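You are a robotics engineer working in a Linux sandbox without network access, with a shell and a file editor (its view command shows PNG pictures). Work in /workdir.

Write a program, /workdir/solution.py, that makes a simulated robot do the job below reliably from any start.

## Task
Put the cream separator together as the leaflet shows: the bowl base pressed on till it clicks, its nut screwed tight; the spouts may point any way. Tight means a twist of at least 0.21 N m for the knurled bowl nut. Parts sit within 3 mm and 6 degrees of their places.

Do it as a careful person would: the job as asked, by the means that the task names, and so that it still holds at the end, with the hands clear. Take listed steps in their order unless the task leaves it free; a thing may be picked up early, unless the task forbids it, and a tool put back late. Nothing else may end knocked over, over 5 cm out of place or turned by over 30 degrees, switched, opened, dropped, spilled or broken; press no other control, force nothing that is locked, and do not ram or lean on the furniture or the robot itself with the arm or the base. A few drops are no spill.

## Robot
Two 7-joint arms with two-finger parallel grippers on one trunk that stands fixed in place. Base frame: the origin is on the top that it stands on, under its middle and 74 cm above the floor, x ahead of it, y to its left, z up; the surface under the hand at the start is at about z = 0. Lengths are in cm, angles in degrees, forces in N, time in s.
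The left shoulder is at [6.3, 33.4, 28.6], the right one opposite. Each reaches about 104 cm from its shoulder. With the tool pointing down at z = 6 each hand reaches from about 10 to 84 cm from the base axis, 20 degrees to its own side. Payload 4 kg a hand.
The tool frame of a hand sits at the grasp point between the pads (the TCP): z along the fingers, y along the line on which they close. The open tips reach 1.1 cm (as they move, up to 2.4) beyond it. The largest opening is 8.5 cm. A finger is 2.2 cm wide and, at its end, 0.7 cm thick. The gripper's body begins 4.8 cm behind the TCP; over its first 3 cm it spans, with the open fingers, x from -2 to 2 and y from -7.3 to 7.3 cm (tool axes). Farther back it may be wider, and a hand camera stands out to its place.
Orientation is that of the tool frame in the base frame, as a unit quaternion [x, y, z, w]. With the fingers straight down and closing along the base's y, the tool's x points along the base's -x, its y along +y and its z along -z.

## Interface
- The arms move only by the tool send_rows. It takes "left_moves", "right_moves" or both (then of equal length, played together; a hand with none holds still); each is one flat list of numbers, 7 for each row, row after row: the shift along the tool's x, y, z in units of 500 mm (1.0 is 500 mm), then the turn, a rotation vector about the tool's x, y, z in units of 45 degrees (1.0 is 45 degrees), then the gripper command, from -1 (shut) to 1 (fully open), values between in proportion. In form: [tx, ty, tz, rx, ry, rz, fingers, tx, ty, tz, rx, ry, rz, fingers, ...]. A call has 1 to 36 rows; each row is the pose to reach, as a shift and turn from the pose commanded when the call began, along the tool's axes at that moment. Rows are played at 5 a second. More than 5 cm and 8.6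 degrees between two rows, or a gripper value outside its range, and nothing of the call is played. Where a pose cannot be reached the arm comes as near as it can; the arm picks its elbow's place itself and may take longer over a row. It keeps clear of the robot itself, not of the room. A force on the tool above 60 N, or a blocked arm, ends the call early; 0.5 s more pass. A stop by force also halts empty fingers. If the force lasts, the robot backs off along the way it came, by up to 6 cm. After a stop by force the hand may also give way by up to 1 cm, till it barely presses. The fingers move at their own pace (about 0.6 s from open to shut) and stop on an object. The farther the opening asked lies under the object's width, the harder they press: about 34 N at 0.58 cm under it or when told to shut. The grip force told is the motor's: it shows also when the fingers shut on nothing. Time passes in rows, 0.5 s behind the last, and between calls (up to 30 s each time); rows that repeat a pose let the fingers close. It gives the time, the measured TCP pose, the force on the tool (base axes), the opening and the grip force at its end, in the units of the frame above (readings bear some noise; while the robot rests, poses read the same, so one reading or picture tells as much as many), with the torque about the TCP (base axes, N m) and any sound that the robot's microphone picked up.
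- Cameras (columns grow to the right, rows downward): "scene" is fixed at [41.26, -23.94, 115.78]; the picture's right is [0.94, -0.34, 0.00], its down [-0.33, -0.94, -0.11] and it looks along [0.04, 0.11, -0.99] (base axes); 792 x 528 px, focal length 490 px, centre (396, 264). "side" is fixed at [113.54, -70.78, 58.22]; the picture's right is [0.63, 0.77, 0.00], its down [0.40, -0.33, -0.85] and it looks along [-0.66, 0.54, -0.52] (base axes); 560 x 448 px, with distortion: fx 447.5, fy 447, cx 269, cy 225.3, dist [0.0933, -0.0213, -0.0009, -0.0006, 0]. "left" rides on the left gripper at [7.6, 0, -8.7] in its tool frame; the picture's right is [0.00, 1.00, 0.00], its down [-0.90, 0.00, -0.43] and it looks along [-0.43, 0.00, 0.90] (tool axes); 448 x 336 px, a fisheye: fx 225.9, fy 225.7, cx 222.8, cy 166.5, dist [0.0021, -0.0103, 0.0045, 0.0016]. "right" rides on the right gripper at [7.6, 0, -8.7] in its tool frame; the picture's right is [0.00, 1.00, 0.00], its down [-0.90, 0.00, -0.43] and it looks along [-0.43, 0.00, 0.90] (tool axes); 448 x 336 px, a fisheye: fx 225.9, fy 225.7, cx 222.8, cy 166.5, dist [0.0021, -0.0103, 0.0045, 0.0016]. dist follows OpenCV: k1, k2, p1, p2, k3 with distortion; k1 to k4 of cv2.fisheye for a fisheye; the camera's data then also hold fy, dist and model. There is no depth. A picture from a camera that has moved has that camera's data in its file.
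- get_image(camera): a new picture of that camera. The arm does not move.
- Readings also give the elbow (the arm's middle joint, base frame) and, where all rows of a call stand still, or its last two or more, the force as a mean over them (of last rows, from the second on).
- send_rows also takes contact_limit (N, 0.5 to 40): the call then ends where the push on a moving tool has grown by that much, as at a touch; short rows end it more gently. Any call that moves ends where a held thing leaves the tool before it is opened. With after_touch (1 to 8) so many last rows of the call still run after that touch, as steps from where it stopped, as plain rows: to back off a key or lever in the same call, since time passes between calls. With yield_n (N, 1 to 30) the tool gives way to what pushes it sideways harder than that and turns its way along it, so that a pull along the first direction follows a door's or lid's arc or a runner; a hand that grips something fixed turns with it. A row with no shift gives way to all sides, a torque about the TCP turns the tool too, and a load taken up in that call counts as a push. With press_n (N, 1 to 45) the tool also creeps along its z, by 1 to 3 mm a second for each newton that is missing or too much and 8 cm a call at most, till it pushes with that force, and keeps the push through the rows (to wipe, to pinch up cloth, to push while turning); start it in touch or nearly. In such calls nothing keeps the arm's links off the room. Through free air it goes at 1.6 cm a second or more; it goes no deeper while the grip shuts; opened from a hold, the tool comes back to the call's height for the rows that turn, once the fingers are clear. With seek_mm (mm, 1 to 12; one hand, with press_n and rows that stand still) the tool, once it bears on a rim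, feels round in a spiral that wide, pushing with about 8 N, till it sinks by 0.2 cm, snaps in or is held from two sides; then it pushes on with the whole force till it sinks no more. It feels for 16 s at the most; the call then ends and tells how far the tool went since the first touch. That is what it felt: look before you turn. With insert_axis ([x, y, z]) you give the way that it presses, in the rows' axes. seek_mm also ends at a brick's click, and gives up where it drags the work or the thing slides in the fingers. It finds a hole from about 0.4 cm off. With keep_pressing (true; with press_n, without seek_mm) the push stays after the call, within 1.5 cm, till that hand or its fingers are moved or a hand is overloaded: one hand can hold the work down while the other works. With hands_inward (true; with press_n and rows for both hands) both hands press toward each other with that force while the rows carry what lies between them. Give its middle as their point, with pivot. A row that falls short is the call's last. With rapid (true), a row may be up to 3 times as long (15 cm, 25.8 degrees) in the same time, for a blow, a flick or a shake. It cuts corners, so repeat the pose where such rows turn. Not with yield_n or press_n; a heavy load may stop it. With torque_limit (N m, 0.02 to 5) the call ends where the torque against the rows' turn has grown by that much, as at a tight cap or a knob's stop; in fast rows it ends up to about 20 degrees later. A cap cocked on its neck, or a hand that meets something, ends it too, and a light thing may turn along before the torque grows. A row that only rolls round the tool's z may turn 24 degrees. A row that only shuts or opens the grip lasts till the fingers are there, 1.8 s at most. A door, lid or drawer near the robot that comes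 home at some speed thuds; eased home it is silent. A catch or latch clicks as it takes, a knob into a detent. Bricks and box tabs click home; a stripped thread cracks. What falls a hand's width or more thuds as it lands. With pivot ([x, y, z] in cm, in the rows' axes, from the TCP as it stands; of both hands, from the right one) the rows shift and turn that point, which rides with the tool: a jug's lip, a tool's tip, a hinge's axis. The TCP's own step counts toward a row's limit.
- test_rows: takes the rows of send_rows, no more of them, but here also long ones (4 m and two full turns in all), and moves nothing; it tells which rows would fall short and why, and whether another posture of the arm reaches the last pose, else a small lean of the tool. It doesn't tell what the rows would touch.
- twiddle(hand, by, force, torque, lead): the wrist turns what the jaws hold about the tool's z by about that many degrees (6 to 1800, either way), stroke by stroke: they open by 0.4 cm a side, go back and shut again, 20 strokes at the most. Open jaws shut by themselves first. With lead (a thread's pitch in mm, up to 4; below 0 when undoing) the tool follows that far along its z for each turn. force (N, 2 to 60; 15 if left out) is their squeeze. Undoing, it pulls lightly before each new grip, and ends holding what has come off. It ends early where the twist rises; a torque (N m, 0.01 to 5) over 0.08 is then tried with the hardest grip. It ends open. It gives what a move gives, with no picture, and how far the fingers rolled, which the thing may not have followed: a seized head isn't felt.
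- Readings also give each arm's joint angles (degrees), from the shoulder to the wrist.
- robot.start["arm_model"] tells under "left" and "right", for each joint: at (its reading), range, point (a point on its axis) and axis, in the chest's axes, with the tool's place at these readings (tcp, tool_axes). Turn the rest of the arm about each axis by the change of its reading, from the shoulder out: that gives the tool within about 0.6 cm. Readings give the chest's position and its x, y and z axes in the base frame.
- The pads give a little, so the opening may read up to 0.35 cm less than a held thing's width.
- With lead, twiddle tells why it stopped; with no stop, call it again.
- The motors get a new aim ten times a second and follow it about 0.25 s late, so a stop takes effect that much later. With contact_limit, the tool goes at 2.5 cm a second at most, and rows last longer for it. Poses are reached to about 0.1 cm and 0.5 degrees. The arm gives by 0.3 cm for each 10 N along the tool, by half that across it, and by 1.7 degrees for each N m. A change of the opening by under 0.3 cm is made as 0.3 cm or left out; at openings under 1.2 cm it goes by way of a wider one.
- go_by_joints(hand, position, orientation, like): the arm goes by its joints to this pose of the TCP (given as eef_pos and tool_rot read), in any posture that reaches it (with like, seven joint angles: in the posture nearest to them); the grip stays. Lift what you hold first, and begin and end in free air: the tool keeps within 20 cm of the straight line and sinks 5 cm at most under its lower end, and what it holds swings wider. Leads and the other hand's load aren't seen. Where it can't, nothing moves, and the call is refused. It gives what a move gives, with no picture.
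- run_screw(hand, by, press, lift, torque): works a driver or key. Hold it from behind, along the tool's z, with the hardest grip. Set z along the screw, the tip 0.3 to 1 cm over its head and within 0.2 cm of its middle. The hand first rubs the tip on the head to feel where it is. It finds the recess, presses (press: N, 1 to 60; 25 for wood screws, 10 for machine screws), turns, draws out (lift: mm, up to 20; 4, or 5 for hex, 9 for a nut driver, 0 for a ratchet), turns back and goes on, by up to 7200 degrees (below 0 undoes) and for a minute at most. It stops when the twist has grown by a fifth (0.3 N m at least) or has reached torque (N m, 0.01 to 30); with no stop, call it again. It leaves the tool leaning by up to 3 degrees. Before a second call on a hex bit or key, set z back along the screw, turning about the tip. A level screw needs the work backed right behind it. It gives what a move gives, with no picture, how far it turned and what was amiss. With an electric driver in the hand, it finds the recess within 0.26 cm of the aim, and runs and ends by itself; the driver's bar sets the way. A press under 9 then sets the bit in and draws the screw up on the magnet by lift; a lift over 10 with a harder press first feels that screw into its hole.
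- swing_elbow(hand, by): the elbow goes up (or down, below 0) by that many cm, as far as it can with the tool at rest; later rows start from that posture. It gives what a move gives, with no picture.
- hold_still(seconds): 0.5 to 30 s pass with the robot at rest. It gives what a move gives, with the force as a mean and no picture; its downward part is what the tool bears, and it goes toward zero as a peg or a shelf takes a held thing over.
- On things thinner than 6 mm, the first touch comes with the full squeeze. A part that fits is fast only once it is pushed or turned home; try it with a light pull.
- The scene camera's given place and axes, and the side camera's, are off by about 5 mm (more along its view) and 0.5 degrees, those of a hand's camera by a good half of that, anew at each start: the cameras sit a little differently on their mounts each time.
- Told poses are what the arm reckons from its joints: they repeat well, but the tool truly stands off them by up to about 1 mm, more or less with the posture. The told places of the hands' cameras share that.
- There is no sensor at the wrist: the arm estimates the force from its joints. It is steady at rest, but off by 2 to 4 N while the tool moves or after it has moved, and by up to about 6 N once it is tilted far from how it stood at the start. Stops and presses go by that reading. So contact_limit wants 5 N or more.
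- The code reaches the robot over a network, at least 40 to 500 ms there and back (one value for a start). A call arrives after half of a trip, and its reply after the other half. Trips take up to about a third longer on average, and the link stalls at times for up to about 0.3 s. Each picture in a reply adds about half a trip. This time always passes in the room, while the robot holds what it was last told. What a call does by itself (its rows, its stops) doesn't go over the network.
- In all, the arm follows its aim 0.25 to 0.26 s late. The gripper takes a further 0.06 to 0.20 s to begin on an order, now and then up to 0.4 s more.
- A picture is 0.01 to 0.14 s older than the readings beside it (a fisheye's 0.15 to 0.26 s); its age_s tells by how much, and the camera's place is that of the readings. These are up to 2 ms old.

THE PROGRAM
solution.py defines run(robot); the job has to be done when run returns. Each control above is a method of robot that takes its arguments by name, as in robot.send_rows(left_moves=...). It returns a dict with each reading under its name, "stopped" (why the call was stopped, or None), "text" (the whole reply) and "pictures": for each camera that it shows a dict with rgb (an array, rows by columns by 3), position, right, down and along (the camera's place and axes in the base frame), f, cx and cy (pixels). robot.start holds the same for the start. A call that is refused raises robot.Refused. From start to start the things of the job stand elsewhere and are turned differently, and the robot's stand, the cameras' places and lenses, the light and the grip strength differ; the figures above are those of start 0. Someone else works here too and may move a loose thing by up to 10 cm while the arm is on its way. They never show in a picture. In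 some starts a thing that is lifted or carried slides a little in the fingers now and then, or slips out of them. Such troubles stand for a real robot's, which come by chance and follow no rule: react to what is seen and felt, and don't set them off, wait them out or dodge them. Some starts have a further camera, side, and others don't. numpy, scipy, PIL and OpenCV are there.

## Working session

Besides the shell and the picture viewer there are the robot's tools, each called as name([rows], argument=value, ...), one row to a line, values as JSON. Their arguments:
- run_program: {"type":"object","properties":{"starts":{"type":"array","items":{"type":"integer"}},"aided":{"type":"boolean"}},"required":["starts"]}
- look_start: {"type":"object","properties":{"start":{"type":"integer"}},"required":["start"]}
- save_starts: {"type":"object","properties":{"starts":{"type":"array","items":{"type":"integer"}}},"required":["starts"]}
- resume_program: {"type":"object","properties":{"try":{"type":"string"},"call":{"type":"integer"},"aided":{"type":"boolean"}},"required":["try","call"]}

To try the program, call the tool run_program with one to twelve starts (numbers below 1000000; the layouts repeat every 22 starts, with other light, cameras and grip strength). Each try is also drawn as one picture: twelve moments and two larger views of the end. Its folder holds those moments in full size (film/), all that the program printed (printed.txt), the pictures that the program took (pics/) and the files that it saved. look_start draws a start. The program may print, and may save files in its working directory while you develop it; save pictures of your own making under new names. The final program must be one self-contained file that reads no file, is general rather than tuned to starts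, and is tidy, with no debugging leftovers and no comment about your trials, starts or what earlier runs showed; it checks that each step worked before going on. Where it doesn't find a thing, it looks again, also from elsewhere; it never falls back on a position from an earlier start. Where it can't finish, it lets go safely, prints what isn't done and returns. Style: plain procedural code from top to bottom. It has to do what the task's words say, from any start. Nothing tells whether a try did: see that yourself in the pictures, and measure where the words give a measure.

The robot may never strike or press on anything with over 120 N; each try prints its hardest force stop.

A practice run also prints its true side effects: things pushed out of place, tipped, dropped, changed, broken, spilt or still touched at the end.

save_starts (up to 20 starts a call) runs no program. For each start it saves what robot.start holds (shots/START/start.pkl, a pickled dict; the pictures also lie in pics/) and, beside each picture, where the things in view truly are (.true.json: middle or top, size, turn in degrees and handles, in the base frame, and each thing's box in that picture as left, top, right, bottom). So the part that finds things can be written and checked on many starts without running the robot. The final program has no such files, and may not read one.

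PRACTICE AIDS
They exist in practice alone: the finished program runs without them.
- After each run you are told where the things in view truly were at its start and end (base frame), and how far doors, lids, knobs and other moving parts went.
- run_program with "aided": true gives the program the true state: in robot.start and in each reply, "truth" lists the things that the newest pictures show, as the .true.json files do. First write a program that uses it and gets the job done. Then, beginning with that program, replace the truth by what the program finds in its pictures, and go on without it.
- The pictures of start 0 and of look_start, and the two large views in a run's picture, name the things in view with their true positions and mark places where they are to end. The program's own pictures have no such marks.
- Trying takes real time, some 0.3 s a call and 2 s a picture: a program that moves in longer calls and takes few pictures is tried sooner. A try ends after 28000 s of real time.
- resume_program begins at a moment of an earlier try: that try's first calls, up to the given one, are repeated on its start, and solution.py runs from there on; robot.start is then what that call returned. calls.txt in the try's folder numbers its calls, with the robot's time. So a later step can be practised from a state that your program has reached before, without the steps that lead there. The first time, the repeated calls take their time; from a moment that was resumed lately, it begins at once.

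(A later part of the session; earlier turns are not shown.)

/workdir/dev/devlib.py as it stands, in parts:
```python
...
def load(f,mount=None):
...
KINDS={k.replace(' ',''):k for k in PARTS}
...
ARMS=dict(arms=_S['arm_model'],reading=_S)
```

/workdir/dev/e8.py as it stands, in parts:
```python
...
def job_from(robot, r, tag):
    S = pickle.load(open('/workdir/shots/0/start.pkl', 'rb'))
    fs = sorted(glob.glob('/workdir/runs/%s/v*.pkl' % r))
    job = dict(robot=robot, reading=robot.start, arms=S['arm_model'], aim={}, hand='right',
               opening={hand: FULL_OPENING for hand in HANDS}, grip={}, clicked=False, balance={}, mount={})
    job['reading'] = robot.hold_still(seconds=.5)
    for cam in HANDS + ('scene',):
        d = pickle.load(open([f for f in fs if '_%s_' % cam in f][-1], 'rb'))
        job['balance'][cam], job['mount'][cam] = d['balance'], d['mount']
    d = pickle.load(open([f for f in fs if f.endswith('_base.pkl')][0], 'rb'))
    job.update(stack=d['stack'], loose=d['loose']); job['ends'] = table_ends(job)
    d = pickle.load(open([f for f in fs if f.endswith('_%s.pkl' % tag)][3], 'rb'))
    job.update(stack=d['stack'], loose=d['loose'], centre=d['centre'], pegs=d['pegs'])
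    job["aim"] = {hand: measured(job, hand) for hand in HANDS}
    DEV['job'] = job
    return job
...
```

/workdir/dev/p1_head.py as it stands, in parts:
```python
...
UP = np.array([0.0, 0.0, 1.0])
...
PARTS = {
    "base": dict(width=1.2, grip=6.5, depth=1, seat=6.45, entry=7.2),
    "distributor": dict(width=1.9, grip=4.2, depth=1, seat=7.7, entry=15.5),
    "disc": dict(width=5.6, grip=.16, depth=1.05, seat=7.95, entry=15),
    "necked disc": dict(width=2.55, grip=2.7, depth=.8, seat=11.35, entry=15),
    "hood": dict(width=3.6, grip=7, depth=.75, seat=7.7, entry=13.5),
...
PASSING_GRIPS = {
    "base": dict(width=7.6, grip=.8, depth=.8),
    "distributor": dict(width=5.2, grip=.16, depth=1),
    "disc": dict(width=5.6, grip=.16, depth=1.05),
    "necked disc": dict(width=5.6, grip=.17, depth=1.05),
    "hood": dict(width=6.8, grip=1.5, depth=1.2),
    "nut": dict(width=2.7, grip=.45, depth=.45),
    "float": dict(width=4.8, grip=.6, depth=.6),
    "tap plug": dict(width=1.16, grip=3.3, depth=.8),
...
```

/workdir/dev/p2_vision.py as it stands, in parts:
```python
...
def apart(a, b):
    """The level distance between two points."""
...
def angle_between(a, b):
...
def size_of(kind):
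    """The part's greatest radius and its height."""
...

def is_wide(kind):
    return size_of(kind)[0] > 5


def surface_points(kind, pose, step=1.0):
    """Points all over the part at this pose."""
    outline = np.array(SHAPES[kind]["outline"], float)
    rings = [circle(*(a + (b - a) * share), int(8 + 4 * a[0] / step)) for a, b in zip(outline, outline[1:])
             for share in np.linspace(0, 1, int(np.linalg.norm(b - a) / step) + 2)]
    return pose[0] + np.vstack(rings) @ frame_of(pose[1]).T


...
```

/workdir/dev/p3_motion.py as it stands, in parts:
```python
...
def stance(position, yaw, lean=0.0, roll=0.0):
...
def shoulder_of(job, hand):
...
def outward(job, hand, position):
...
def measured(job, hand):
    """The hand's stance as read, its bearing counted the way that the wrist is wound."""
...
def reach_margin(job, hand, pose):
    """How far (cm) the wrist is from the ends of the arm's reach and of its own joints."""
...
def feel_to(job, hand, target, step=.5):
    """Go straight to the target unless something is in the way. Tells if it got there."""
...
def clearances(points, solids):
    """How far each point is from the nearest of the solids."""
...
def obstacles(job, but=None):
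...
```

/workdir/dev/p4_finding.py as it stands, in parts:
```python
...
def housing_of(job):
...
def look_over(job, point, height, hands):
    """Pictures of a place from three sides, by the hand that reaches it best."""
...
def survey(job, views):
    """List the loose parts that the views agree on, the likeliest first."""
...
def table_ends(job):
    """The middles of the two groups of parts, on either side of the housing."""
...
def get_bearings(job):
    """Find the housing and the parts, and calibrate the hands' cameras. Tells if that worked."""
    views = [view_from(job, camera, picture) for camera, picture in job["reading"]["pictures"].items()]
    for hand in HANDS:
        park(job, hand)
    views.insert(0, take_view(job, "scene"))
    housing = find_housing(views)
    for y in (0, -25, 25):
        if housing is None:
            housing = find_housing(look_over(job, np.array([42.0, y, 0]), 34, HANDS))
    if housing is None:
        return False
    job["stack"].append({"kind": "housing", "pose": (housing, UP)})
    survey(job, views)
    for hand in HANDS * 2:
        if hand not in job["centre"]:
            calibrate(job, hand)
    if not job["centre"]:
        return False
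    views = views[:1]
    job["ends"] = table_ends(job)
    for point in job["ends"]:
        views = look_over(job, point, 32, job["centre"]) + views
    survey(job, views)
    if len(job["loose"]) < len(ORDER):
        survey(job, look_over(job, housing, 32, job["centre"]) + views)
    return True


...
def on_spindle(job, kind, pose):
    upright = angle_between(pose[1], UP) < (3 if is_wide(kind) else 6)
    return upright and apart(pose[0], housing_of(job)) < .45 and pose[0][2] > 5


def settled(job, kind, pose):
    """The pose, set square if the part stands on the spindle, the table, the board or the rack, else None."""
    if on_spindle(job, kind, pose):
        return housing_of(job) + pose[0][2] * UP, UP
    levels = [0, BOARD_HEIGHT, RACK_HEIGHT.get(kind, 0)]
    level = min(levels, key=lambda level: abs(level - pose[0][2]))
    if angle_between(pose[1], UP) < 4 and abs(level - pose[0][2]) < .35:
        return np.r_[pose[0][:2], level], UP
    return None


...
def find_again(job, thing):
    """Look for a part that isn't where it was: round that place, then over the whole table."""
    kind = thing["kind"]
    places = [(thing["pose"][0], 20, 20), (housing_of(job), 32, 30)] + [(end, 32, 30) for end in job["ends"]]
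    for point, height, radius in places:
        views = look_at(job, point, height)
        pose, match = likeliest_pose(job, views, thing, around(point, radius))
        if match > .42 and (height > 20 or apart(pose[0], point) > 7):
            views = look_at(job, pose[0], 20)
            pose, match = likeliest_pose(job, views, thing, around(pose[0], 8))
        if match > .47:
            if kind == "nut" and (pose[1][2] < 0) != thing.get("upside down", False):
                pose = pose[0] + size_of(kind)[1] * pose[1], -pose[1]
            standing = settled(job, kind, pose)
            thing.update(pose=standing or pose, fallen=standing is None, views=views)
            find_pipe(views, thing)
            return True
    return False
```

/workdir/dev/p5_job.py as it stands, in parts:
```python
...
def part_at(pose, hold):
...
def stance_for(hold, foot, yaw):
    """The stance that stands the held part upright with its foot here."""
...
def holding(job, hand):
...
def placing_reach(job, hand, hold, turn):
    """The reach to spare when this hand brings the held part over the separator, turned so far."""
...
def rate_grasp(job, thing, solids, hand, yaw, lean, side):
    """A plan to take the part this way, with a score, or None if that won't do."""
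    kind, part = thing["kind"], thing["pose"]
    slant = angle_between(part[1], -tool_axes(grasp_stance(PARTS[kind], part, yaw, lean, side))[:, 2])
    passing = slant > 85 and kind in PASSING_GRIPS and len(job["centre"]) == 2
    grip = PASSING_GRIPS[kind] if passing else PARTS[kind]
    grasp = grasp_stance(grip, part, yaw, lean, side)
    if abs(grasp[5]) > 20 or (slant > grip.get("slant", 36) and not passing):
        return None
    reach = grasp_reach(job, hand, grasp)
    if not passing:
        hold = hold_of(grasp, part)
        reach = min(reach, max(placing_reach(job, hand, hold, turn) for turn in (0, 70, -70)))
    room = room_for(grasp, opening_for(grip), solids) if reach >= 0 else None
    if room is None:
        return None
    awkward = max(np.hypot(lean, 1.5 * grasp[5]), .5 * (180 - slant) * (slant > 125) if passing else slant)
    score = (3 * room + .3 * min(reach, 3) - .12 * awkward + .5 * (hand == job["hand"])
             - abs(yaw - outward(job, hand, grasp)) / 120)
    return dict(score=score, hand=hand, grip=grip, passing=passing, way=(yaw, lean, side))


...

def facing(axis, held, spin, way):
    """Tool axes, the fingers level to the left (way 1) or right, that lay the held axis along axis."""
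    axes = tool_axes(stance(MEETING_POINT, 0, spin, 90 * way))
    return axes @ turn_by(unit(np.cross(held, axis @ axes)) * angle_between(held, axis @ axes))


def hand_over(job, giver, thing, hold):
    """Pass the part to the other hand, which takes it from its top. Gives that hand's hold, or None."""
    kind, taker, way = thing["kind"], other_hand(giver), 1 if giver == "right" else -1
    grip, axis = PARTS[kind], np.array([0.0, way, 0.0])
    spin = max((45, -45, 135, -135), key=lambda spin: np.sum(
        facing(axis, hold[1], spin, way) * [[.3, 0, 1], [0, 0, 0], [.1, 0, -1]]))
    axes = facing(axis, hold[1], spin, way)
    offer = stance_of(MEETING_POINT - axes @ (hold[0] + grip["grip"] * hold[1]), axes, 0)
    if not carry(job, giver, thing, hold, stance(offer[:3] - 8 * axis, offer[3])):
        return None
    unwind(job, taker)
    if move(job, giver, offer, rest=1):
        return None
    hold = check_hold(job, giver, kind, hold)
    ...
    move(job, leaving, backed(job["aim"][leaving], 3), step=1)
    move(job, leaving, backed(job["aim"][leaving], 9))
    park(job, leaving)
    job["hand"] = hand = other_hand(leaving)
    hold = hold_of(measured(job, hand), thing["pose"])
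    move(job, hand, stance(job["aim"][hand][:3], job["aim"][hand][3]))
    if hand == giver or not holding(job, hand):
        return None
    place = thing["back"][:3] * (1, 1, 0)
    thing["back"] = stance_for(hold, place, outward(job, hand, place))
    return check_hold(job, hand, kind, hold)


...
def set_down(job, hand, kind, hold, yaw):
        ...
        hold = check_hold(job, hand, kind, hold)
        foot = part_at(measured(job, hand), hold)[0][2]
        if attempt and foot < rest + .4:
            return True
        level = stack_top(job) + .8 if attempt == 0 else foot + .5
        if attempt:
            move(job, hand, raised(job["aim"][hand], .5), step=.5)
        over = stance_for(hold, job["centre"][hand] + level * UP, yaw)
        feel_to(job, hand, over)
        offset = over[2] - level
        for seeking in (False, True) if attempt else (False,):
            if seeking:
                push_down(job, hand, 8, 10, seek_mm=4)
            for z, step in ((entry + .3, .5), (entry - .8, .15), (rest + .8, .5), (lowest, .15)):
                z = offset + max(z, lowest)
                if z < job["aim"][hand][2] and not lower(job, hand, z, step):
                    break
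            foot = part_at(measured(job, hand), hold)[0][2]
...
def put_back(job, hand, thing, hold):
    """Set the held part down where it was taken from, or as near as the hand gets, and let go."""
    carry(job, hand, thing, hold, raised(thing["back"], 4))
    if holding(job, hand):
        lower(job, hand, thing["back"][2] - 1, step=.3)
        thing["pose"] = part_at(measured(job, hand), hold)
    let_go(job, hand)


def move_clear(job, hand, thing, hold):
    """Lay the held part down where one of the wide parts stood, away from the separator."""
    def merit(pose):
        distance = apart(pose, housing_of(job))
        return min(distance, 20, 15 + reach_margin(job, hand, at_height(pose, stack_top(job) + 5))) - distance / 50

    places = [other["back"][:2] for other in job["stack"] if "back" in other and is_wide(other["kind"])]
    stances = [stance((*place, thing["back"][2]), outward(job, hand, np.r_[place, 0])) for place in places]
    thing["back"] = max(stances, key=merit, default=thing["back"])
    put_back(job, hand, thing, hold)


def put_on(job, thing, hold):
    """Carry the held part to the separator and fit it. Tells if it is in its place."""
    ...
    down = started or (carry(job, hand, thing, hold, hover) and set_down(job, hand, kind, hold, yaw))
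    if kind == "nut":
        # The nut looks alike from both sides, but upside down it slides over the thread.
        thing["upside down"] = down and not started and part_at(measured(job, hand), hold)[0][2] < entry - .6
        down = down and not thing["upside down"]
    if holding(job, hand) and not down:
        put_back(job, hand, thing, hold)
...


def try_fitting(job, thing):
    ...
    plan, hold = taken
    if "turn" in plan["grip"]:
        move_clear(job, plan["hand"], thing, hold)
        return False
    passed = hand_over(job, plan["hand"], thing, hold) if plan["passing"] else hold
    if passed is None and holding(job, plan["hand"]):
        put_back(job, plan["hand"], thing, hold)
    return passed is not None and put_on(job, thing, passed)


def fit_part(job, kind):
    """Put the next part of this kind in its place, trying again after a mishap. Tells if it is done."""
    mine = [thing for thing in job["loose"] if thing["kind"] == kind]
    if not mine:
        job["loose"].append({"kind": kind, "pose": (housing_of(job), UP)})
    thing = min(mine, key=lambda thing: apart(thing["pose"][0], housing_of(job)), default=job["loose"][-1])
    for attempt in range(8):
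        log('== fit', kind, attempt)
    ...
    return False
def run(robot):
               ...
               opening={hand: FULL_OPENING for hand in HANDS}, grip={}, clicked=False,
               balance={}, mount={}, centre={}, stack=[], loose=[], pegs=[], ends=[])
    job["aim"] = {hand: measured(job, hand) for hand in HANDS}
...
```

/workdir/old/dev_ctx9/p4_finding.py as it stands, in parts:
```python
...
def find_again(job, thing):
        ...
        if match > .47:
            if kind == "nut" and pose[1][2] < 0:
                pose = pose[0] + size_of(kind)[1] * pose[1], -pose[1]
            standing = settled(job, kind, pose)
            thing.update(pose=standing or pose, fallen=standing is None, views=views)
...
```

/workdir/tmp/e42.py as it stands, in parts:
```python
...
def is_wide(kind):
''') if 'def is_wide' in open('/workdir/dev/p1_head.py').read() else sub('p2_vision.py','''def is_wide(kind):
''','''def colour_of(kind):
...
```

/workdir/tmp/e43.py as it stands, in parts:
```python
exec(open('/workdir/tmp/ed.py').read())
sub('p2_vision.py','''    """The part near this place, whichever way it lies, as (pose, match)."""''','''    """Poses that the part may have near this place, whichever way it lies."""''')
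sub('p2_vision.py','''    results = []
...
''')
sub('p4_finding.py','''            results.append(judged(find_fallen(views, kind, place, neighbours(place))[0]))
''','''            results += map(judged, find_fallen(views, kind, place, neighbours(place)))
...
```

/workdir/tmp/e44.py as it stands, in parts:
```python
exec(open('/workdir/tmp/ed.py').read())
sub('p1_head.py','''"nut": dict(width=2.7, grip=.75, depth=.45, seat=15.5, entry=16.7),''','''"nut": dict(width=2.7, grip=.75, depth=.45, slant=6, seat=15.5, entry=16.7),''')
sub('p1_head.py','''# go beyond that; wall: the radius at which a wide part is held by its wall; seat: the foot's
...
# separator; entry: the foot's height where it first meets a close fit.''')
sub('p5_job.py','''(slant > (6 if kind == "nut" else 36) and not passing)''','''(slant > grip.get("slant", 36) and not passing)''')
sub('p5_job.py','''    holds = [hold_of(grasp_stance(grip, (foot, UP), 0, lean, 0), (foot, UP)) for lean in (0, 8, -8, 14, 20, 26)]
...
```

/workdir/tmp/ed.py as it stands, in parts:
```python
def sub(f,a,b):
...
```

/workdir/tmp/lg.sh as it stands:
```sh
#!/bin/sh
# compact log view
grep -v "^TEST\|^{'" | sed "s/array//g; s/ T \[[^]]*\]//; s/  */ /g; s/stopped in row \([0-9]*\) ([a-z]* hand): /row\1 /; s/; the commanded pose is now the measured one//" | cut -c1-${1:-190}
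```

```bash
cd /workdir; cat runs/033_start167/log.txt | tmp/lg.sh 210 | sed 's/ J \[[^]]*\]//; s/np.float64//g' | tail -n +121 | grep -v "^ #.*\] gap [0-9. ]*$" | cut -c1-200 | head -90
```

```text
gripped nut [45.48 -0.69 1.69] [45.53 -0.55 1.73] [ 0.86 -0.5 -0.02] 0.64 gap 2.59
 true in tool knurled bowl nut [ 0.22 -0.03 2.3 ] tilt 91 [46.1, 0.0, 41.6]
steady nut [-0.02 -0.08 -0.1 ] match 0.74
hold nut (([-0.53, -0.22, 1.92]), ([ 1. , -0. , 0.02])) shift [-0.02 -0.08 -0.1 ] turn 0.0 match 0.74
hand over 135 [ 44.48 0.26 43.21 -90.85 0.8 44.97] [45.98 -1.89 42.01 0.27 45. 89.54] (([0. , 0. , 2.65]), ([ 0., 0., -1.]))
 true in tool knurled bowl nut [-0.12 0.01 2.13] tilt 179 [45.9, -1.9, 39.9]
steady nut [-0. -0.07 -0.2 ] match 0.82
hold nut (([-0.05, 0.01, 2.68]), ([-0., -0., -1.])) shift [ 0. -0.07 -0.2 ] turn 0.5 match 0.82
 true in tool knurled bowl nut [-0.21 -0.04 2.1 ] tilt 179 [40.8, -30.0, 19.2]
steady nut [-0.01 -0.08 -0.15] match 0.77
hold nut (([-0.05, 0.01, 2.68]), ([-0., -0., -1.])) shift [-0. -0.08 -0.15] turn 0.3 match 0.77
down nut 0 False (([ 41.09, -30.03, 15.73]), ([-0., -0., 1.])) rest 16.7
 #125 t=850.4 r [45.95 -0.95 2.67 39.01 0.15 0.07] F [0.0, 2.5, -0.7] gap 2.59 32.6 ['row17 touch']
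 #126 t=852.0 r [45.95 -0.94 2.67 39.01 0.15 0.07] F [0.1, 2.7, 0.0] gap 2.59 32.8 ['row5 touch']
== fit nut 4
likeliest nut [(([45.87, -0.92, 0.01]), ([-0.04, -0.05, 1. ]), (0.89)), (([45.87, -0.92, 0.01]), ([-0.04, -0.05, 1. ]), (0.89)), (([45.87, -0.92, 0.01]), ([-0.04, -0.05, 1. ]), (0.
plan nut right [24.21 0. 0. ] passing 5.5
fallen (([45.82, -0.98, 1.23]), ([ 0.01, 0.04, -1. ])) 0.8761871979320768
plan nut right [24.2 0. 0. ] passing 5.4
fallen (([45.83, -0.98, 1.24]), ([ 0. , 0.04, -1. ])) 0.8398881033230023
 true in tool knurled bowl nut [-0.04 -0.01 2.05] tilt 180 [45.8, -1.0, 0.6]
gripped nut [45.83 -0.98 1.24] [45.85 -0.95 1.27] [-0.05 0.01 -1. ] 0.85 gap 2.76
 true in tool knurled bowl nut [-0.09 0.09 1.97] tilt 90 [46.1, -0.2, 41.8]
steady nut [-0. 0.05 0.12] match 0.61
hold nut (([ 0.02, -0.06, 1.38]), ([-0.04, 0. , 1. ])) shift [-0. 0.05 0.12] turn 0.0 match 0.61
hand over 45 [45.99 -2.13 41.9 -3.27 44.95 92.53] [ 46.07 1.86 41.96 -0.43 -45. -90.29] (([0. , 0. , 2.65]), ([ 0., 0., -1.]))
 true in tool knurled bowl nut [0.17 0.02 2.1 ] tilt 1 [46.3, 1.8, 40.0]
steady nut [ 0. -0.15 -0.37] match 0.82
hold nut (([ 0.07, -0.05, 2.7 ]), ([-0., 0., -1.])) shift [ 0.01 -0.15 -0.37] turn 0.5 match 0.82
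 true in tool knurled bowl nut [0.22 0.12 2. ] tilt 1 [39.1, -26.8, 19.1]
steady nut [ 0. -0.04 -0.14] match 0.76
hold nut (([ 0.07, -0.21, 2.33]), ([ 0.01, 0. , -1. ])) shift [ 0.01 -0.04 -0.14] turn 0.4 match 0.76
 #160 t=914.4 l [ 40.16 -28.5 20.32 -61.34 0.83 -0.04] F [-0.1, -1.2, 2.5] gap 2.59 32.3 ['left hand out of reach, approached as far as the arm can: row 7 (row 7: joint 4 at its end (1 i
 SHORT left [ 40.95 -29.95 19.78 -61.21 0.32 -0.2 ]
 #161 t=916.1 l [ 40.22 -28.63 20.14 -61.34 0.92 0.01] F [0.7, 1.7, 1.6] gap 2.59 32.3 ['left hand out of reach, approached as far as the arm can: row 4 (row 4: joint 4 at its end (1 is 
 SHORT left [ 40.95 -29.95 19.78 -61.21 0.32 -0.2 ]
 #162 t=917.8 l [ 40.23 -28.8 20.02 -61.34 1.08 -0.03] F [0.4, -0.2, 2.2] gap 2.59 32.6 ['left hand out of reach, approached as far as the arm can: row 4 (row 4: joint 4 at its end (1 is
 SHORT left [ 40.95 -29.95 19.78 -61.21 0.32 -0.2 ]
 #163 t=919.6 l [ 40.36 -28.92 19.91 -61.34 1.45 -0.2 ] F [-0.7, -3.1, 0.4] gap 2.59 33.1 ['left hand out of reach, approached as far as the arm can: row 4 (row 4: joint 4 at its end (1 
 SHORT left [ 40.95 -29.95 19.78 -61.21 0.32 -0.2 ]
 #165 t=922.5 l [ 40.35 -28.86 19.5 -61.33 1.61 -0.24] F [0.3, -1.4, 2.0] gap 2.59 33.7 ['row6 touch']
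 #166 t=924.5 l [ 40.34 -28.87 19.5 -61.34 2. -0.01] F [0.1, -1.7, 1.8] gap 2.59 33.3 ['row7 touch']
down nut 0 False (([ 40.59, -28.9 , 17.17]), ([-0.02, 0.02, 1. ])) rest 16.7
 true in tool knurled bowl nut [0.25 0.11 2.01] tilt 3 [40.4, -29.2, 17.5]
steady nut [-0. -0.07 -0.15] match 0.80
hold nut (([ 0.07, -0.21, 2.33]), ([ 0.01, 0. , -1. ])) shift [ 0. -0.07 -0.15] turn 0.5 match 0.80
 #169 t=926.9 l [ 40.4 -28.87 20. -61.33 1.37 -0.52] F [-0.6, -0.3, 0.2] gap 2.59 32.5 ['left hand out of reach, approached as far as the arm can: row 2 (row 2: joint 4 at its end (1 is 
 SHORT left [ 40.95 -29.95 20. -61.21 0.32 -0.2 ]
 #171 t=929.8 l [ 40.38 -28.88 19.5 -61.33 1.73 -0.44] F [-0.9, -0.9, 1.9] gap 2.59 33.4 ['row6 touch']
 #172 t=931.7 l [ 40.47 -29.03 19.53 -61.33 1.77 -0.28] F [-1.3, 0.6, 1.7] gap 2.59 32.5 ['row6 touch']
down nut 1 False (([ 40.71, -29.06, 17.2 ]), ([-0.01, 0.02, 1. ])) rest 16.7
 #173 t=943.7 l [ 37.41 -28.6 15.57 -61.6 -1.04 -0.49] F [-0.6, -0.8, 2.0] gap 2.56 32.5 ['left hand out of reach, approached as far as the arm can: row 10 (row 10: joint 4 at its end (1
down nut 1 True (([ 37.59, -28.53, 13.24]), ([ 0.02, -0.02, 1. ])) rest 16.7
 #176 t=952.9 l [ 45.84 -1.09 2.56 -41.22 -0.2 -0.44] F [-1.0, -0.2, 1.8] gap 2.59 32.4 ['row17 touch']
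 #177 t=954.5 l [ 45.83 -1.08 2.55 -41.22 -0.35 -0.38] F [0.6, -0.4, 3.5] gap 2.59 32.6 ['row5 touch']
== fit nut 5
likeliest nut [(([46.11, -1.02, 0.41]), ([-0.03, 0.05, 1. ]), (0.91)), (([46.11, -1.02, 0.41]), ([-0.03, 0.05, 1. ]), (0.91)), (([46.11, -1.02, 0.41]), ([-0.03, 0.05, 1. ]), (0.91)
plan nut right [24.05 0. 0. ] passing 4.7
fallen (([46.09, -0.98, 1.66]), ([ 0.02, -0.04, -1. ])) 0.7506804471595808
plan nut right [24.02 0. 0. ] passing 5.3
fallen (([46.08, -0.97, 1.64]), ([ 0.04, -0.06, -1. ])) 0.600893592511403
 true in tool knurled bowl nut [-0.35 -0.02 2.48] tilt 0 [45.8, -1.2, 0.6]
gripped nut [46.08 -0.97 1.64] [46. -0.96 1.48] [-0. -0. -1.] 0.83 gap 2.81
 true in tool knurled bowl nut [-0.31 0.04 2.41] tilt 90 [46.0, 0.0, 41.7]
steady nut [0. 0.09 0.15] match 0.67
hold nut (([-0.06, -0.09, 1.6 ]), ([-0.01, -0.07, 1. ])) shift [-0. 0.09 0.15] turn 0.2 match 0.67
hand over 45 [46.03 -2.35 42.05 -0.63 45.01 86.66] [ 46.04 1.84 42. 0.07 -45. -89.85] (([0. , 0. , 2.65]), ([ 0., 0., -1.]))
 true in tool knurled bowl nut [0.21 0.1 1.82] tilt 180 [46.2, 1.7, 40.2]
steady nut [-0. -0.18 -0.26] match 0.69
hold nut (([-0.06, 0.03, 2.67]), ([ 0., -0., -1.])) shift [ 0. -0.18 -0.26] turn 0.4 match 0.69
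 true in tool knurled bowl nut [0.19 0.05 1.76] tilt 180 [39.2, -26.4, 19.5]
steady nut [-0. 0.03 -0. ] match 0.36
hold nut (([-0.06, 0.03, 2.67]), ([ 0., -0., -1.])) shift [-0. -0.09 -0.1 ] turn 12.1 match 0.49
 #212 t=1027.6 l [ 40.13 -28.07 20.63 -61.08 0.3 0.17] F [1.2, -0.5, 1.0] gap 2.81 32.9 ['left hand out of reach, approached as far as the arm can: row 6 (row 6: joint 4 at its end (1 is
 SHORT left [ 41.2 -29.96 20.12 -61.21 0.15 0.17]
 #213 t=1029.1 l [ 40.26 -28.27 20.49 -61.08 0.59 0.35] F [0.0, -0.5, -0.2] gap 2.81 32.7 ['left hand out of reach, approached as far as the arm can: row 4 (row 4: joint 4 at its end (1 
 SHORT left [ 41.2 -29.96 20.12 -61.21 0.15 0.17]
 #214 t=1031.4 l [ 40.29 -28.5 20.32 -61.09 0.95 0.43] F [-0.4, -1.5, -0.2] gap 2.81 33.4 ['left hand out of reach, approached as far as the arm can: row 5 (row 5: joint 4 at its end (1 
 SHORT left [ 41.2 -29.96 20.12 -61.21 0.15 0.17]
 #215 t=1033.3 l [ 40.46 -28.6 20.17 -61.09 1.16 0.29] F [0.9, -0.3, -1.2] gap 2.81 33.0 ['left hand out of reach, approached as far as the arm can: row 4 (row 4: joint 4 at its end (1 i
 SHORT left [ 41.2 -29.96 20.12 -61.21 0.15 0.17]
 #217 t=1036.7 l [ 40.46 -28.66 19.29 -61.5 1.53 0.11] F [-2.9, -1.3, 1.1] gap 2.81 32.9 ['row8 touch']
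 #218 t=1038.4 l [ 40.49 -28.66 19.28 -61.5 1.69 0.07] F [-3.2, -1.9, 3.0] gap 2.81 32.6 ['row5 touch']
down nut 0 False (([ 40.48, -28.69, 16.61]), ([-0.01, 0.02, 1. ])) rest 16.7
 #219 t=1059.9 l [ 40.35 -28.6 19.29 -31.21 0.96 -0.45] F [-0.4, -2.3, -0.1] gap 0.0 19.6 ['heard: thud', 'fingers rolled: 150.0', 'strokes: 2', 'stopped: the grip shut on nothing']
tighten the grip shut on nothing 150.0 1.1134503072109254 0.08333333333333334 -0.00999999999999801
 #221 t=1062.9 l [ 40.33 -28.55 20.9 -31.21 1.43 -0.43] F [-0.6, -1.5, 0.5] gap 4.37 0.1 ['left hand out of reach, approached as far as the arm can: row 2 (row 2: joint 4 at its end (1
 SHORT left [ 40.35 -28.6 22.29 -31.21 0.96 -0.45]
== fit nut 6
likeliest nut [(([ 37.12, -20.89, 0.08]), ([0.08, 0.01, 1. ]), (0.82)), (([ 37.12, -20.89, 0.07]), ([0.07, 0.01, 1. ]), (0.82)), (([ 37.12, -20.89, 0.07]), ([0.07, 0.01, 1. ]), (0.
```

```bash
cd /workdir; cat > tmp/e45.py <<'E'
exec(open('/workdir/tmp/ed.py').read())
sub('p1_head.py','''    "nut": dict(width=2.7, grip=.45, depth=.45),
''','''    "nut": dict(width=2.7, grip=.6, depth=.4),
''')
sub('p1_head.py' if 'def is_wide' in open('/workdir/dev/p1_head.py').read() else 'p2_vision.py','''def surface_points(kind''','''def is_upright(kind, axis):
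    """Whether the part stands square, as far as pictures can tell that for its size."""
    return angle_between(axis, UP) < (3 if is_wide(kind) else 12 if kind == "nut" else 6)


def flipped(kind, pose):
    return pose[0] + size_of(kind)[1] * pose[1], -pose[1]


def surface_points(kind''')
sub('p4_finding.py','''    upright = angle_between(pose[1], UP) < (3 if is_wide(kind) else 6)
    return upright and apart''','''    return is_upright(kind, pose[1]) and apart''')
sub('p4_finding.py','''    if angle_between(pose[1], UP) < 4 and abs(level - pose[0][2]) < .35:''','''    if is_upright(kind, pose[1]) and abs(level - pose[0][2]) < .5:''')
sub('p4_finding.py','''            if kind == "nut" and (pose[1][2] < 0) != thing.get("upside down", False):
                pose = pose[0] + size_of(kind)[1] * pose[1], -pose[1]
''','''            if kind == "nut" and pose[1][2] < 0:
                pose = flipped(kind, pose)
''')
sub('p4_finding.py','''        survey(job, look_over(job, housing, 32, job["centre"]) + views)
''','''        survey(job, look_over(job, housing, 32, job["centre"]) + views)
    job["places"] = [thing["pose"][0] * (1, 1, 0) for thing in job["stack"] + job["loose"]]
''')
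sub('p5_job.py','''    passing = slant > 85 and kind in PASSING_GRIPS and len(job["centre"]) == 2
''','''    passing = (slant > 85 or "upside down" in thing) and kind in PASSING_GRIPS and len(job["centre"]) == 2
''')
sub('p5_job.py','''    score = (3 * room + .3 * min(reach, 3) - .12 * awkward + .5 * (hand == job["hand"])
             - abs(yaw - outward(job, hand, grasp)) / 120)
''','''    farther = max(HANDS, key=lambda hand: apart(shoulder_of(job, hand), housing_of(job)))
    score = (3 * room + .3 * min(reach, 3) - .12 * awkward + .5 * (hand == (farther if passing else job["hand"]))
             - abs(yaw - outward(job, hand, grasp)) / 120)
''')
sub('p5_job.py','''def facing(axis, held, spin, way):''','''def free_place(job, thing):
    """A clear spot that both hands reach, on the table between the places where things have stood."""
    solids = obstacles(job, thing)

    def merit(place):
        room = clearances(place + np.outer(range(0, 28, 2), UP), solids).min()
        reach = min(reach_margin(job, hand, stance(place + z * UP, outward(job, hand, place)))
                    for hand in HANDS for z in (3, 25))
        return min(room, 9) + min(reach, 0) / 2 - apart(place, housing_of(job)) / 50

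    return max(((a + b) / 2 for index, a in enumerate(job["places"]) for b in job["places"][index:]), key=merit)


def facing(axis, held, spin, way):''')
sub('p5_job.py','''    grip, axis = PARTS[kind], np.array([0.0, way, 0.0])
''','''    grip, axis = PARTS[kind], np.array([0.0, way, 0.0])
    hold = flipped(kind, hold) if "upside down" in thing else hold
''')
sub('p5_job.py','''    place = thing["back"][:3] * (1, 1, 0)
    thing["back"] = stance_for(hold, place, outward(job, hand, place))
''','''    place = free_place(job, thing)
    thing["back"] = stance_for(hold, place, outward(job, hand, place))
    thing.pop("upside down", None)
''')
sub('p5_job.py','''        feel_to(job, hand, over)
        offset''','''        if not feel_to(job, hand, over) and apart(measured(job, hand), over) > .4:
            return False
        offset''')
s=open('/workdir/dev/p5_job.py').read()
a=s.index('def move_clear('); b=s.index('def put_on(')
open('/workdir/dev/p5_job.py','w').write(s[:a]+s[b:])
sub('p5_job.py','''    if kind == "nut":
        # The nut looks alike from both sides, but upside down it slides over the thread.
        thing["upside down"] = down and not started and part_at(measured(job, hand), hold)[0][2] < entry - .6
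        down = down and not thing["upside down"]
''','''    # The nut looks alike from both sides, but upside down it slides over the thread.
    if kind == "nut" and down and not started and part_at(measured(job, hand), hold)[0][2] < entry - .6:
        thing["upside down"], down = True, False
''')
sub('p5_job.py','''    if "turn" in plan["grip"]:
        move_clear(job, plan["hand"], thing, hold)
        return False
    passed = hand_over(job, plan["hand"], thing, hold) if plan["passing"] else hold
    if passed is None and holding(job, plan["hand"]):
        put_back(job, plan["hand"], thing, hold)
    return passed is not None and put_on(job, thing, passed)
''','''    if "turn" in plan["grip"]:
        place = free_place(job, thing)
        thing["back"] = stance(place + thing["back"][2] * UP, outward(job, plan["hand"], place))
    elif not plan["passing"]:
        return put_on(job, thing, hold)
    else:
        passed = hand_over(job, plan["hand"], thing, hold)
        if passed and placing_reach(job, job["hand"], passed, 0) >= 0:
            return put_on(job, thing, passed)
        hold = passed or hold
    if holding(job, job["hand"]):
        put_back(job, job["hand"], thing, hold)
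    return False
''')
sub('p5_job.py','''    """Set the held part down where it was taken from, or as near as the hand gets, and let go."""''','''    """Set the held part down at its place on the table, or as near as the hand gets, and let go."""''')
sub('p5_job.py','for attempt in range(8):','for attempt in range(10):')
sub('p5_job.py','pegs=[], ends=[])','pegs=[], ends=[], places=[])')
sub('e8.py',"job['ends'] = table_ends(job)","job['ends'] = table_ends(job); job['places'] = [t['pose'][0] * (1, 1, 0) for t in job['stack'] + job['loose']]")
E
python3 tmp/e45.py; sed -n '/^def hand_over/,/^def seat_of/p;/^def set_down/,/^def press_home/p;/^def put_on/,/^def fit_part/p' dev/p5_job.py; cat > tmp/t42.py <<'E'
exec(open('/workdir/dev/devlib.py').read())
for r in sorted(glob.glob('/workdir/runs/029*'))+sorted(glob.glob('/workdir/runs/026*'))[:6]:
    fs=sorted(glob.glob(r+'/v*.pkl'))
    d0=pickle.load(open([f for f in fs if f.endswith('_base.pkl')][0],'rb'))
    for tag in ('base','nut','tapplug'):
        g=[f for f in fs if f.endswith('_%s.pkl'%tag)]
        if not g: continue
        d=pickle.load(open(g[0],'rb'))
        job=dict(ARMS,stack=d['stack'],loose=d['loose'],centre=d['centre'],pegs=d['pegs'],places=[t['pose'][0]*(1,1,0) for t in d0['stack']+d0['loose']])
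        thing=[t for t in d['loose'] if t['kind']==KINDS[tag]][0]
        t0=time.time(); p=free_place(job,thing)
        print(r[-12:],tag,housing_of(job),p,'room %.1f'%clearances(p+np.outer(range(0,28,2),UP),obstacles(job,thing)).min(),[round(reach_margin(job,h,stance(p+3*UP,outward(job,h,p))),1) for h in HANDS],'%.1f s'%(time.time()-t0))
E
python3 tmp/t42.py | sed 's/np.float64//g'
```

```text
def hand_over(job, giver, thing, hold):
    """Pass the part to the other hand, which takes it from its top. Gives that hand's hold, or None."""
    kind, taker, way = thing["kind"], other_hand(giver), 1 if giver == "right" else -1
    grip, axis = PARTS[kind], np.array([0.0, way, 0.0])
    hold = flipped(kind, hold) if "upside down" in thing else hold
    spin = max((45, -45, 135, -135), key=lambda spin: np.sum(
        facing(axis, hold[1], spin, way) * [[.3, 0, 1], [0, 0, 0], [.1, 0, -1]]))
    axes = facing(axis, hold[1], spin, way)
    offer = stance_of(MEETING_POINT - axes @ (hold[0] + grip["grip"] * hold[1]), axes, 0)
    if not carry(job, giver, thing, hold, stance(offer[:3] - 8 * axis, offer[3])):
        return None
    unwind(job, taker)
    if move(job, giver, offer, rest=1):
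        return None
    hold = check_hold(job, giver, kind, hold)
    thing["pose"] = foot, axis = part_at(measured(job, giver), hold)

    holds = [hold_of(grasp_stance(grip, (foot, UP), 0, lean, 0), (foot, UP))
             for lean in (0, 8, -8, 14, 20, 26) if abs(lean) < grip.get("slant", 36)]
    taken = max(holds, key=lambda held: min(placing_reach(job, taker, held, 0), 2))
    axes = facing(axis, taken[1], -45 if spin in (45, -135) else 45, -way)
    grasp = stance_of(foot - axes @ taken[0], axes, 0)
    log('hand over', spin, offer, grasp, taken)
    job["hand"], job["grip"][taker], job["opening"][taker] = taker, grip, opening_for(grip)
    if not move(job, taker, backed(grasp, 14), backed(grasp, 5)) and feel_to(job, taker, grasp):
        set_opening(job, taker, 0)
    leaving = giver if gripped_as_meant(job, taker) else taker
    set_opening(job, leaving, opening_for(job["grip"][leaving]))
    move(job, leaving, backed(job["aim"][leaving], 3), step=1)
    move(job, leaving, backed(job["aim"][leaving], 9))
    park(job, leaving)
    job["hand"] = hand = other_hand(leaving)
    hold = hold_of(measured(job, hand), thing["pose"])
    move(job, hand, stance(job["aim"][hand][:3], job["aim"][hand][3]))
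    if hand == giver or not holding(job, hand):
        return None
    place = free_place(job, thing)
    thing["back"] = stance_for(hold, place, outward(job, hand, place))
    thing.pop("upside down", None)
    return check_hold(job, hand, kind, hold)


# ------------------------------------------------------------------ fitting parts

def seat_of(job, kind):
def set_down(job, hand, kind, hold, yaw):
    """Lower the held part onto its seat, feeling for the way in if it catches. Tells if it is down."""
    seat, entry = seat_of(job, kind), PARTS[kind]["entry"]
    # A disc is let go on the distributor's tube, while the fingers and the palm still have room.
    rest = {"base": seat + .2, "disc": max(seat + .85, 11.3), "nut": entry}.get(kind, seat)
    lowest = rest if kind == "disc" else rest - 1
    for attempt in range(3):
        hold = check_hold(job, hand, kind, hold)
        foot = part_at(measured(job, hand), hold)[0][2]
        if attempt and foot < rest + .4:
            return True
        level = stack_top(job) + .8 if attempt == 0 else foot + .5
        if attempt:
            move(job, hand, raised(job["aim"][hand], .5), step=.5)
        over = stance_for(hold, job["centre"][hand] + level * UP, yaw)
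        if not feel_to(job, hand, over) and apart(measured(job, hand), over) > .4:
            return False
        offset = over[2] - level
        for seeking in (False, True) if attempt else (False,):
            if seeking:
                push_down(job, hand, 8, 10, seek_mm=4)
            for z, step in ((entry + .3, .5), (entry - .8, .15), (rest + .8, .5), (lowest, .15)):
                z = offset + max(z, lowest)
                if z < job["aim"][hand][2] and not lower(job, hand, z, step):
                    break
            foot = part_at(measured(job, hand), hold)[0][2]
            log('down', kind, attempt, seeking, part_at(measured(job, hand), hold), 'rest', rest)
            if foot < rest + .4 or not holding(job, hand):
                return True
    return False


def press_home(job, hand):
def put_on(job, thing, hold):
    """Carry the held part to the separator and fit it. Tells if it is in its place."""
    hand, kind = job["hand"], thing["kind"]
    centre, yaw = job["centre"][hand], plan_placing(job, hand, thing, hold)
    hover = stance_for(hold, centre + (stack_top(job) + 1 + slide_of(kind, job["grip"][hand])) * UP, yaw)
    entry = PARTS[kind]["entry"]
    started = (kind in FASTENED and thing["pose"][0][2] < entry + .3 and on_spindle(job, kind, thing["pose"])
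               and not feel_to(job, hand, raised(job["aim"][hand], 1.5), .15))
    job["clicked"] &= started
    down = started or (carry(job, hand, thing, hold, hover) and set_down(job, hand, kind, hold, yaw))
    # The nut looks alike from both sides, but upside down it slides over the thread.
    if kind == "nut" and down and not started and part_at(measured(job, hand), hold)[0][2] < entry - .6:
        thing["upside down"], down = True, False
    if holding(job, hand) and not down:
        put_back(job, hand, thing, hold)
    if apart(thing["pose"][0], centre) > 6:
        return False
    fast = kind not in FASTENED
    if not fast and holding(job, hand):
        fast = press_home(job, hand) if kind == "base" else tighten(job, hand, hold)
    let_go(job, hand)
    thing["pose"] = centre + seat_of(job, kind) * UP, UP
    top = max(stack_top(job), thing["pose"][0][2] + size_of(kind)[1])
    move(job, hand, at_height(job["aim"][hand], max(top + 3.5, job["aim"][hand][2])), step=2, rest=1)
    return fast and (seated(job, [take_view(job, hand)], kind)
                     or seated(job, look_over(job, centre, top + 8, [hand]), kind))


def try_fitting(job, thing):
    """Take the part, turn it over if need be, and put it on. Tells if it is in its place."""
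    taken = pick_up(job, thing)
    if taken is None:
        return False
    plan, hold = taken
    if "turn" in plan["grip"]:
        place = free_place(job, thing)
        thing["back"] = stance(place + thing["back"][2] * UP, outward(job, plan["hand"], place))
    elif not plan["passing"]:
        return put_on(job, thing, hold)
    else:
        passed = hand_over(job, plan["hand"], thing, hold)
        if passed and placing_reach(job, job["hand"], passed, 0) >= 0:
            return put_on(job, thing, passed)
        hold = passed or hold
    if holding(job, job["hand"]):
        put_back(job, job["hand"], thing, hold)
    return False


def fit_part(job, kind):
029_start163 base [ 43.14 -13.54   0.  ] [ 30.51 -19.03   0.  ] room 6.2 [3.6, (5.1)] 0.3 s
029_start163 nut [ 43.14 -13.54   0.  ] [ 30.51 -19.03   0.  ] room 6.2 [3.6, (5.1)] 0.2 s
029_start163 tapplug [ 43.14 -13.54   0.  ] [36.6   2.51  0.  ] room 9.1 [(19.6), 18.3] 0.2 s
029_start167 base [ 41.01 -29.98   0.  ] [41.25 -6.76  0.  ] room 8.8 [(18.5), (20.7)] 0.2 s
029_start167 nut [ 41.01 -29.98   0.  ] [41.25 -6.76  0.  ] room 8.8 [(18.5), (20.7)] 0.2 s
029_start167 tapplug [ 41.01 -29.98   0.  ] [ 34.08 -13.1    0.  ] room 10.0 [9.8, (11.2)] 0.2 sTraceback (most recent call last):
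  File "/workdir/tmp/t42.py", line 4, in <module>
    d0=pickle.load(open([f for f in fs if f.endswith('_base.pkl')][0],'rb'))
                        ~~~~~~~~~~~~~~~~~~~~~~~~~~~~~~~~~~~~~~~~~~^^^
IndexError: list index out of range
```

```bash
cd /workdir; ls; ls dev; wc -l dev/p*.py solution.py; cat dev/build.sh dev/final.sh; cat dev/e8.py dev/e0.py dev/e6.py dev/plan.py
```

```text
dev
old
pics
runs
shots
solution.py
start0
tmp
build.sh
cam.py
devlib.py
e0.py
e1.py
e2.py
e3.py
e4.py
e5.py
e6.py
e7.py
e8.py
final.sh
fit0.py
geo.py
instr.py
lib0.py
p1_head.py
p2_vision.py
p3_motion.py
p4_finding.py
p5_job.py
plan.py
rep_det.py
sift_cal.py
test_det.py
   159 dev/p1_head.py
   537 dev/p2_vision.py
   276 dev/p3_motion.py
   338 dev/p4_finding.py
   539 dev/p5_job.py
     4 dev/plan.py
  1788 solution.py
  3641 total
#!/bin/sh
cd /workdir; cat dev/p[0-9]_*.py dev/instr.py dev/$1 > solution.py; python3 -c "import ast;ast.parse(open('/workdir/solution.py').read())"
#!/bin/sh
cd /workdir; cat dev/p[0-9]_*.py | grep -v "^ *log(" > ${1:-solution.py}; python3 -c "import ast,sys;ast.parse(open(sys.argv[1]).read())" ${1:-solution.py}

import glob
def job_from(robot, r, tag):
    S = pickle.load(open('/workdir/shots/0/start.pkl', 'rb'))
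    fs = sorted(glob.glob('/workdir/runs/%s/v*.pkl' % r))
    job = dict(robot=robot, reading=robot.start, arms=S['arm_model'], aim={}, hand='right',
               opening={hand: FULL_OPENING for hand in HANDS}, grip={}, clicked=False, balance={}, mount={})
    job['reading'] = robot.hold_still(seconds=.5)
    for cam in HANDS + ('scene',):
        d = pickle.load(open([f for f in fs if '_%s_' % cam in f][-1], 'rb'))
        job['balance'][cam], job['mount'][cam] = d['balance'], d['mount']
    d = pickle.load(open([f for f in fs if f.endswith('_base.pkl')][0], 'rb'))
    job.update(stack=d['stack'], loose=d['loose']); job['ends'] = table_ends(job); job['places'] = [t['pose'][0] * (1, 1, 0) for t in job['stack'] + job['loose']]
    d = pickle.load(open([f for f in fs if f.endswith('_%s.pkl' % tag)][3], 'rb'))
    job.update(stack=d['stack'], loose=d['loose'], centre=d['centre'], pegs=d['pegs'])
    job["aim"] = {hand: measured(job, hand) for hand in HANDS}
    DEV['job'] = job
    return job
def run(robot):
    job = job_from(robot, '029_start167', 'nut'); h = 'right'
    job['opening'][h] = 0; job['grip'][h] = PARTS['nut']
    thing = [t for t in job['loose'] if t['kind'] == 'nut'][0]
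    hold = np.array([0, 0, 2.67]), -UP
    thing['pose'] = part_at(job['aim'][h], hold)
    _try = try_fitting; first = [1]
    def once(job, thing):
        if first: first.pop(); return put_on(job, thing, hold)
        return _try(job, thing)
    globals()['try_fitting'] = once
    try:
        print(fit_part(job, 'nut'))
    except Exception:
        import traceback; log(traceback.format_exc()); print('CRASH')
    log([t for t in DEV['truth'] if 'nut' in t['name']])
    for hand in (job["hand"], other_hand(job["hand"])): park(job, hand)


# forced drops (development only)
import os
START = int(os.getcwd().split('start')[-1]) if 'start' in os.getcwd() else 0
exec(open('/workdir/dev/plan.py').read())
PLAN = PLANS.get(START, {})
RNG = np.random.default_rng(START + PLAN.get('seed', 0))
class Dropper:
    def __init__(self, robot): self.__dict__['r'] = robot
    def __getattr__(self, name): return getattr(self.r, name)
    def send_rows(self, **k):
        key = next(n for n in k if n.endswith('_moves'))
        if DEV.get('armed') and len(k[key]) > 7 * 5:
            rows = np.array(k[key]).reshape(-1, 7); width = DEV.pop('armed')
            at = min(int(RNG.integers(*PLAN.get('rows', (1, 9)))), len(rows) - 3)
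            rows = rows[:at + 3]; rows[at:, 6] = min(2 * (width + .9) / 8.5 - 1, 1)
            self.r.send_rows(**{key: rows.ravel().tolist()})
            r = self.r.send_rows(**{key: [0, 0, 0, 0, 0, 0, -1] * 4}); DEV['n'] += 1
            r['stopped'] = 'the held thing left the tool'
            log('FORCED DROP', DEV['tag'], 'row', at)
            return r
        return self.r.send_rows(**k)
_carry = carry
def carry(job, hand, thing, hold, target):
    if thing['kind'] in PLAN.get('drop', ()) and not thing.get('dropped'):
        thing['dropped'] = True; DEV['armed'] = job['grip'][hand]['width']
    return _carry(job, hand, thing, hold, target)
_fit2 = fit_part
def fit_part(job, kind):
    if PLAN.get('stop') == kind: return False
    if kind in PLAN.get('skip', ()): return True
    before = list(job['loose'])
    ok = _fit2(job, kind)
    if not ok and kind in PLAN.get('drop', ()):
        log('LOST', kind); job['loose'] = [t for t in job['loose'] if not t.get('dropped')]
        return kind in ('disc', 'float', 'tap plug')
    return ok
_run2 = run
def run(robot): _run2(Dropper(robot))
BOWL = ['base','distributor','disc','necked disc','hood','nut']
UPPER = ['skim spout','cream spout','float chamber','float','tank','tap plug']
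PLANS = {150+i: dict(drop=['base'], stop='disc', rows=r) for i, r in enumerate([(4,7),(4,7),(3,7),(5,9),(4,7),(5,9)])}
PLANS.update({156+i: dict(drop=['base','distributor','necked disc','hood'], stop='skim spout', rows=r) for i, r in enumerate([(5,12),(6,12),(4,12),(6,12)])})
```

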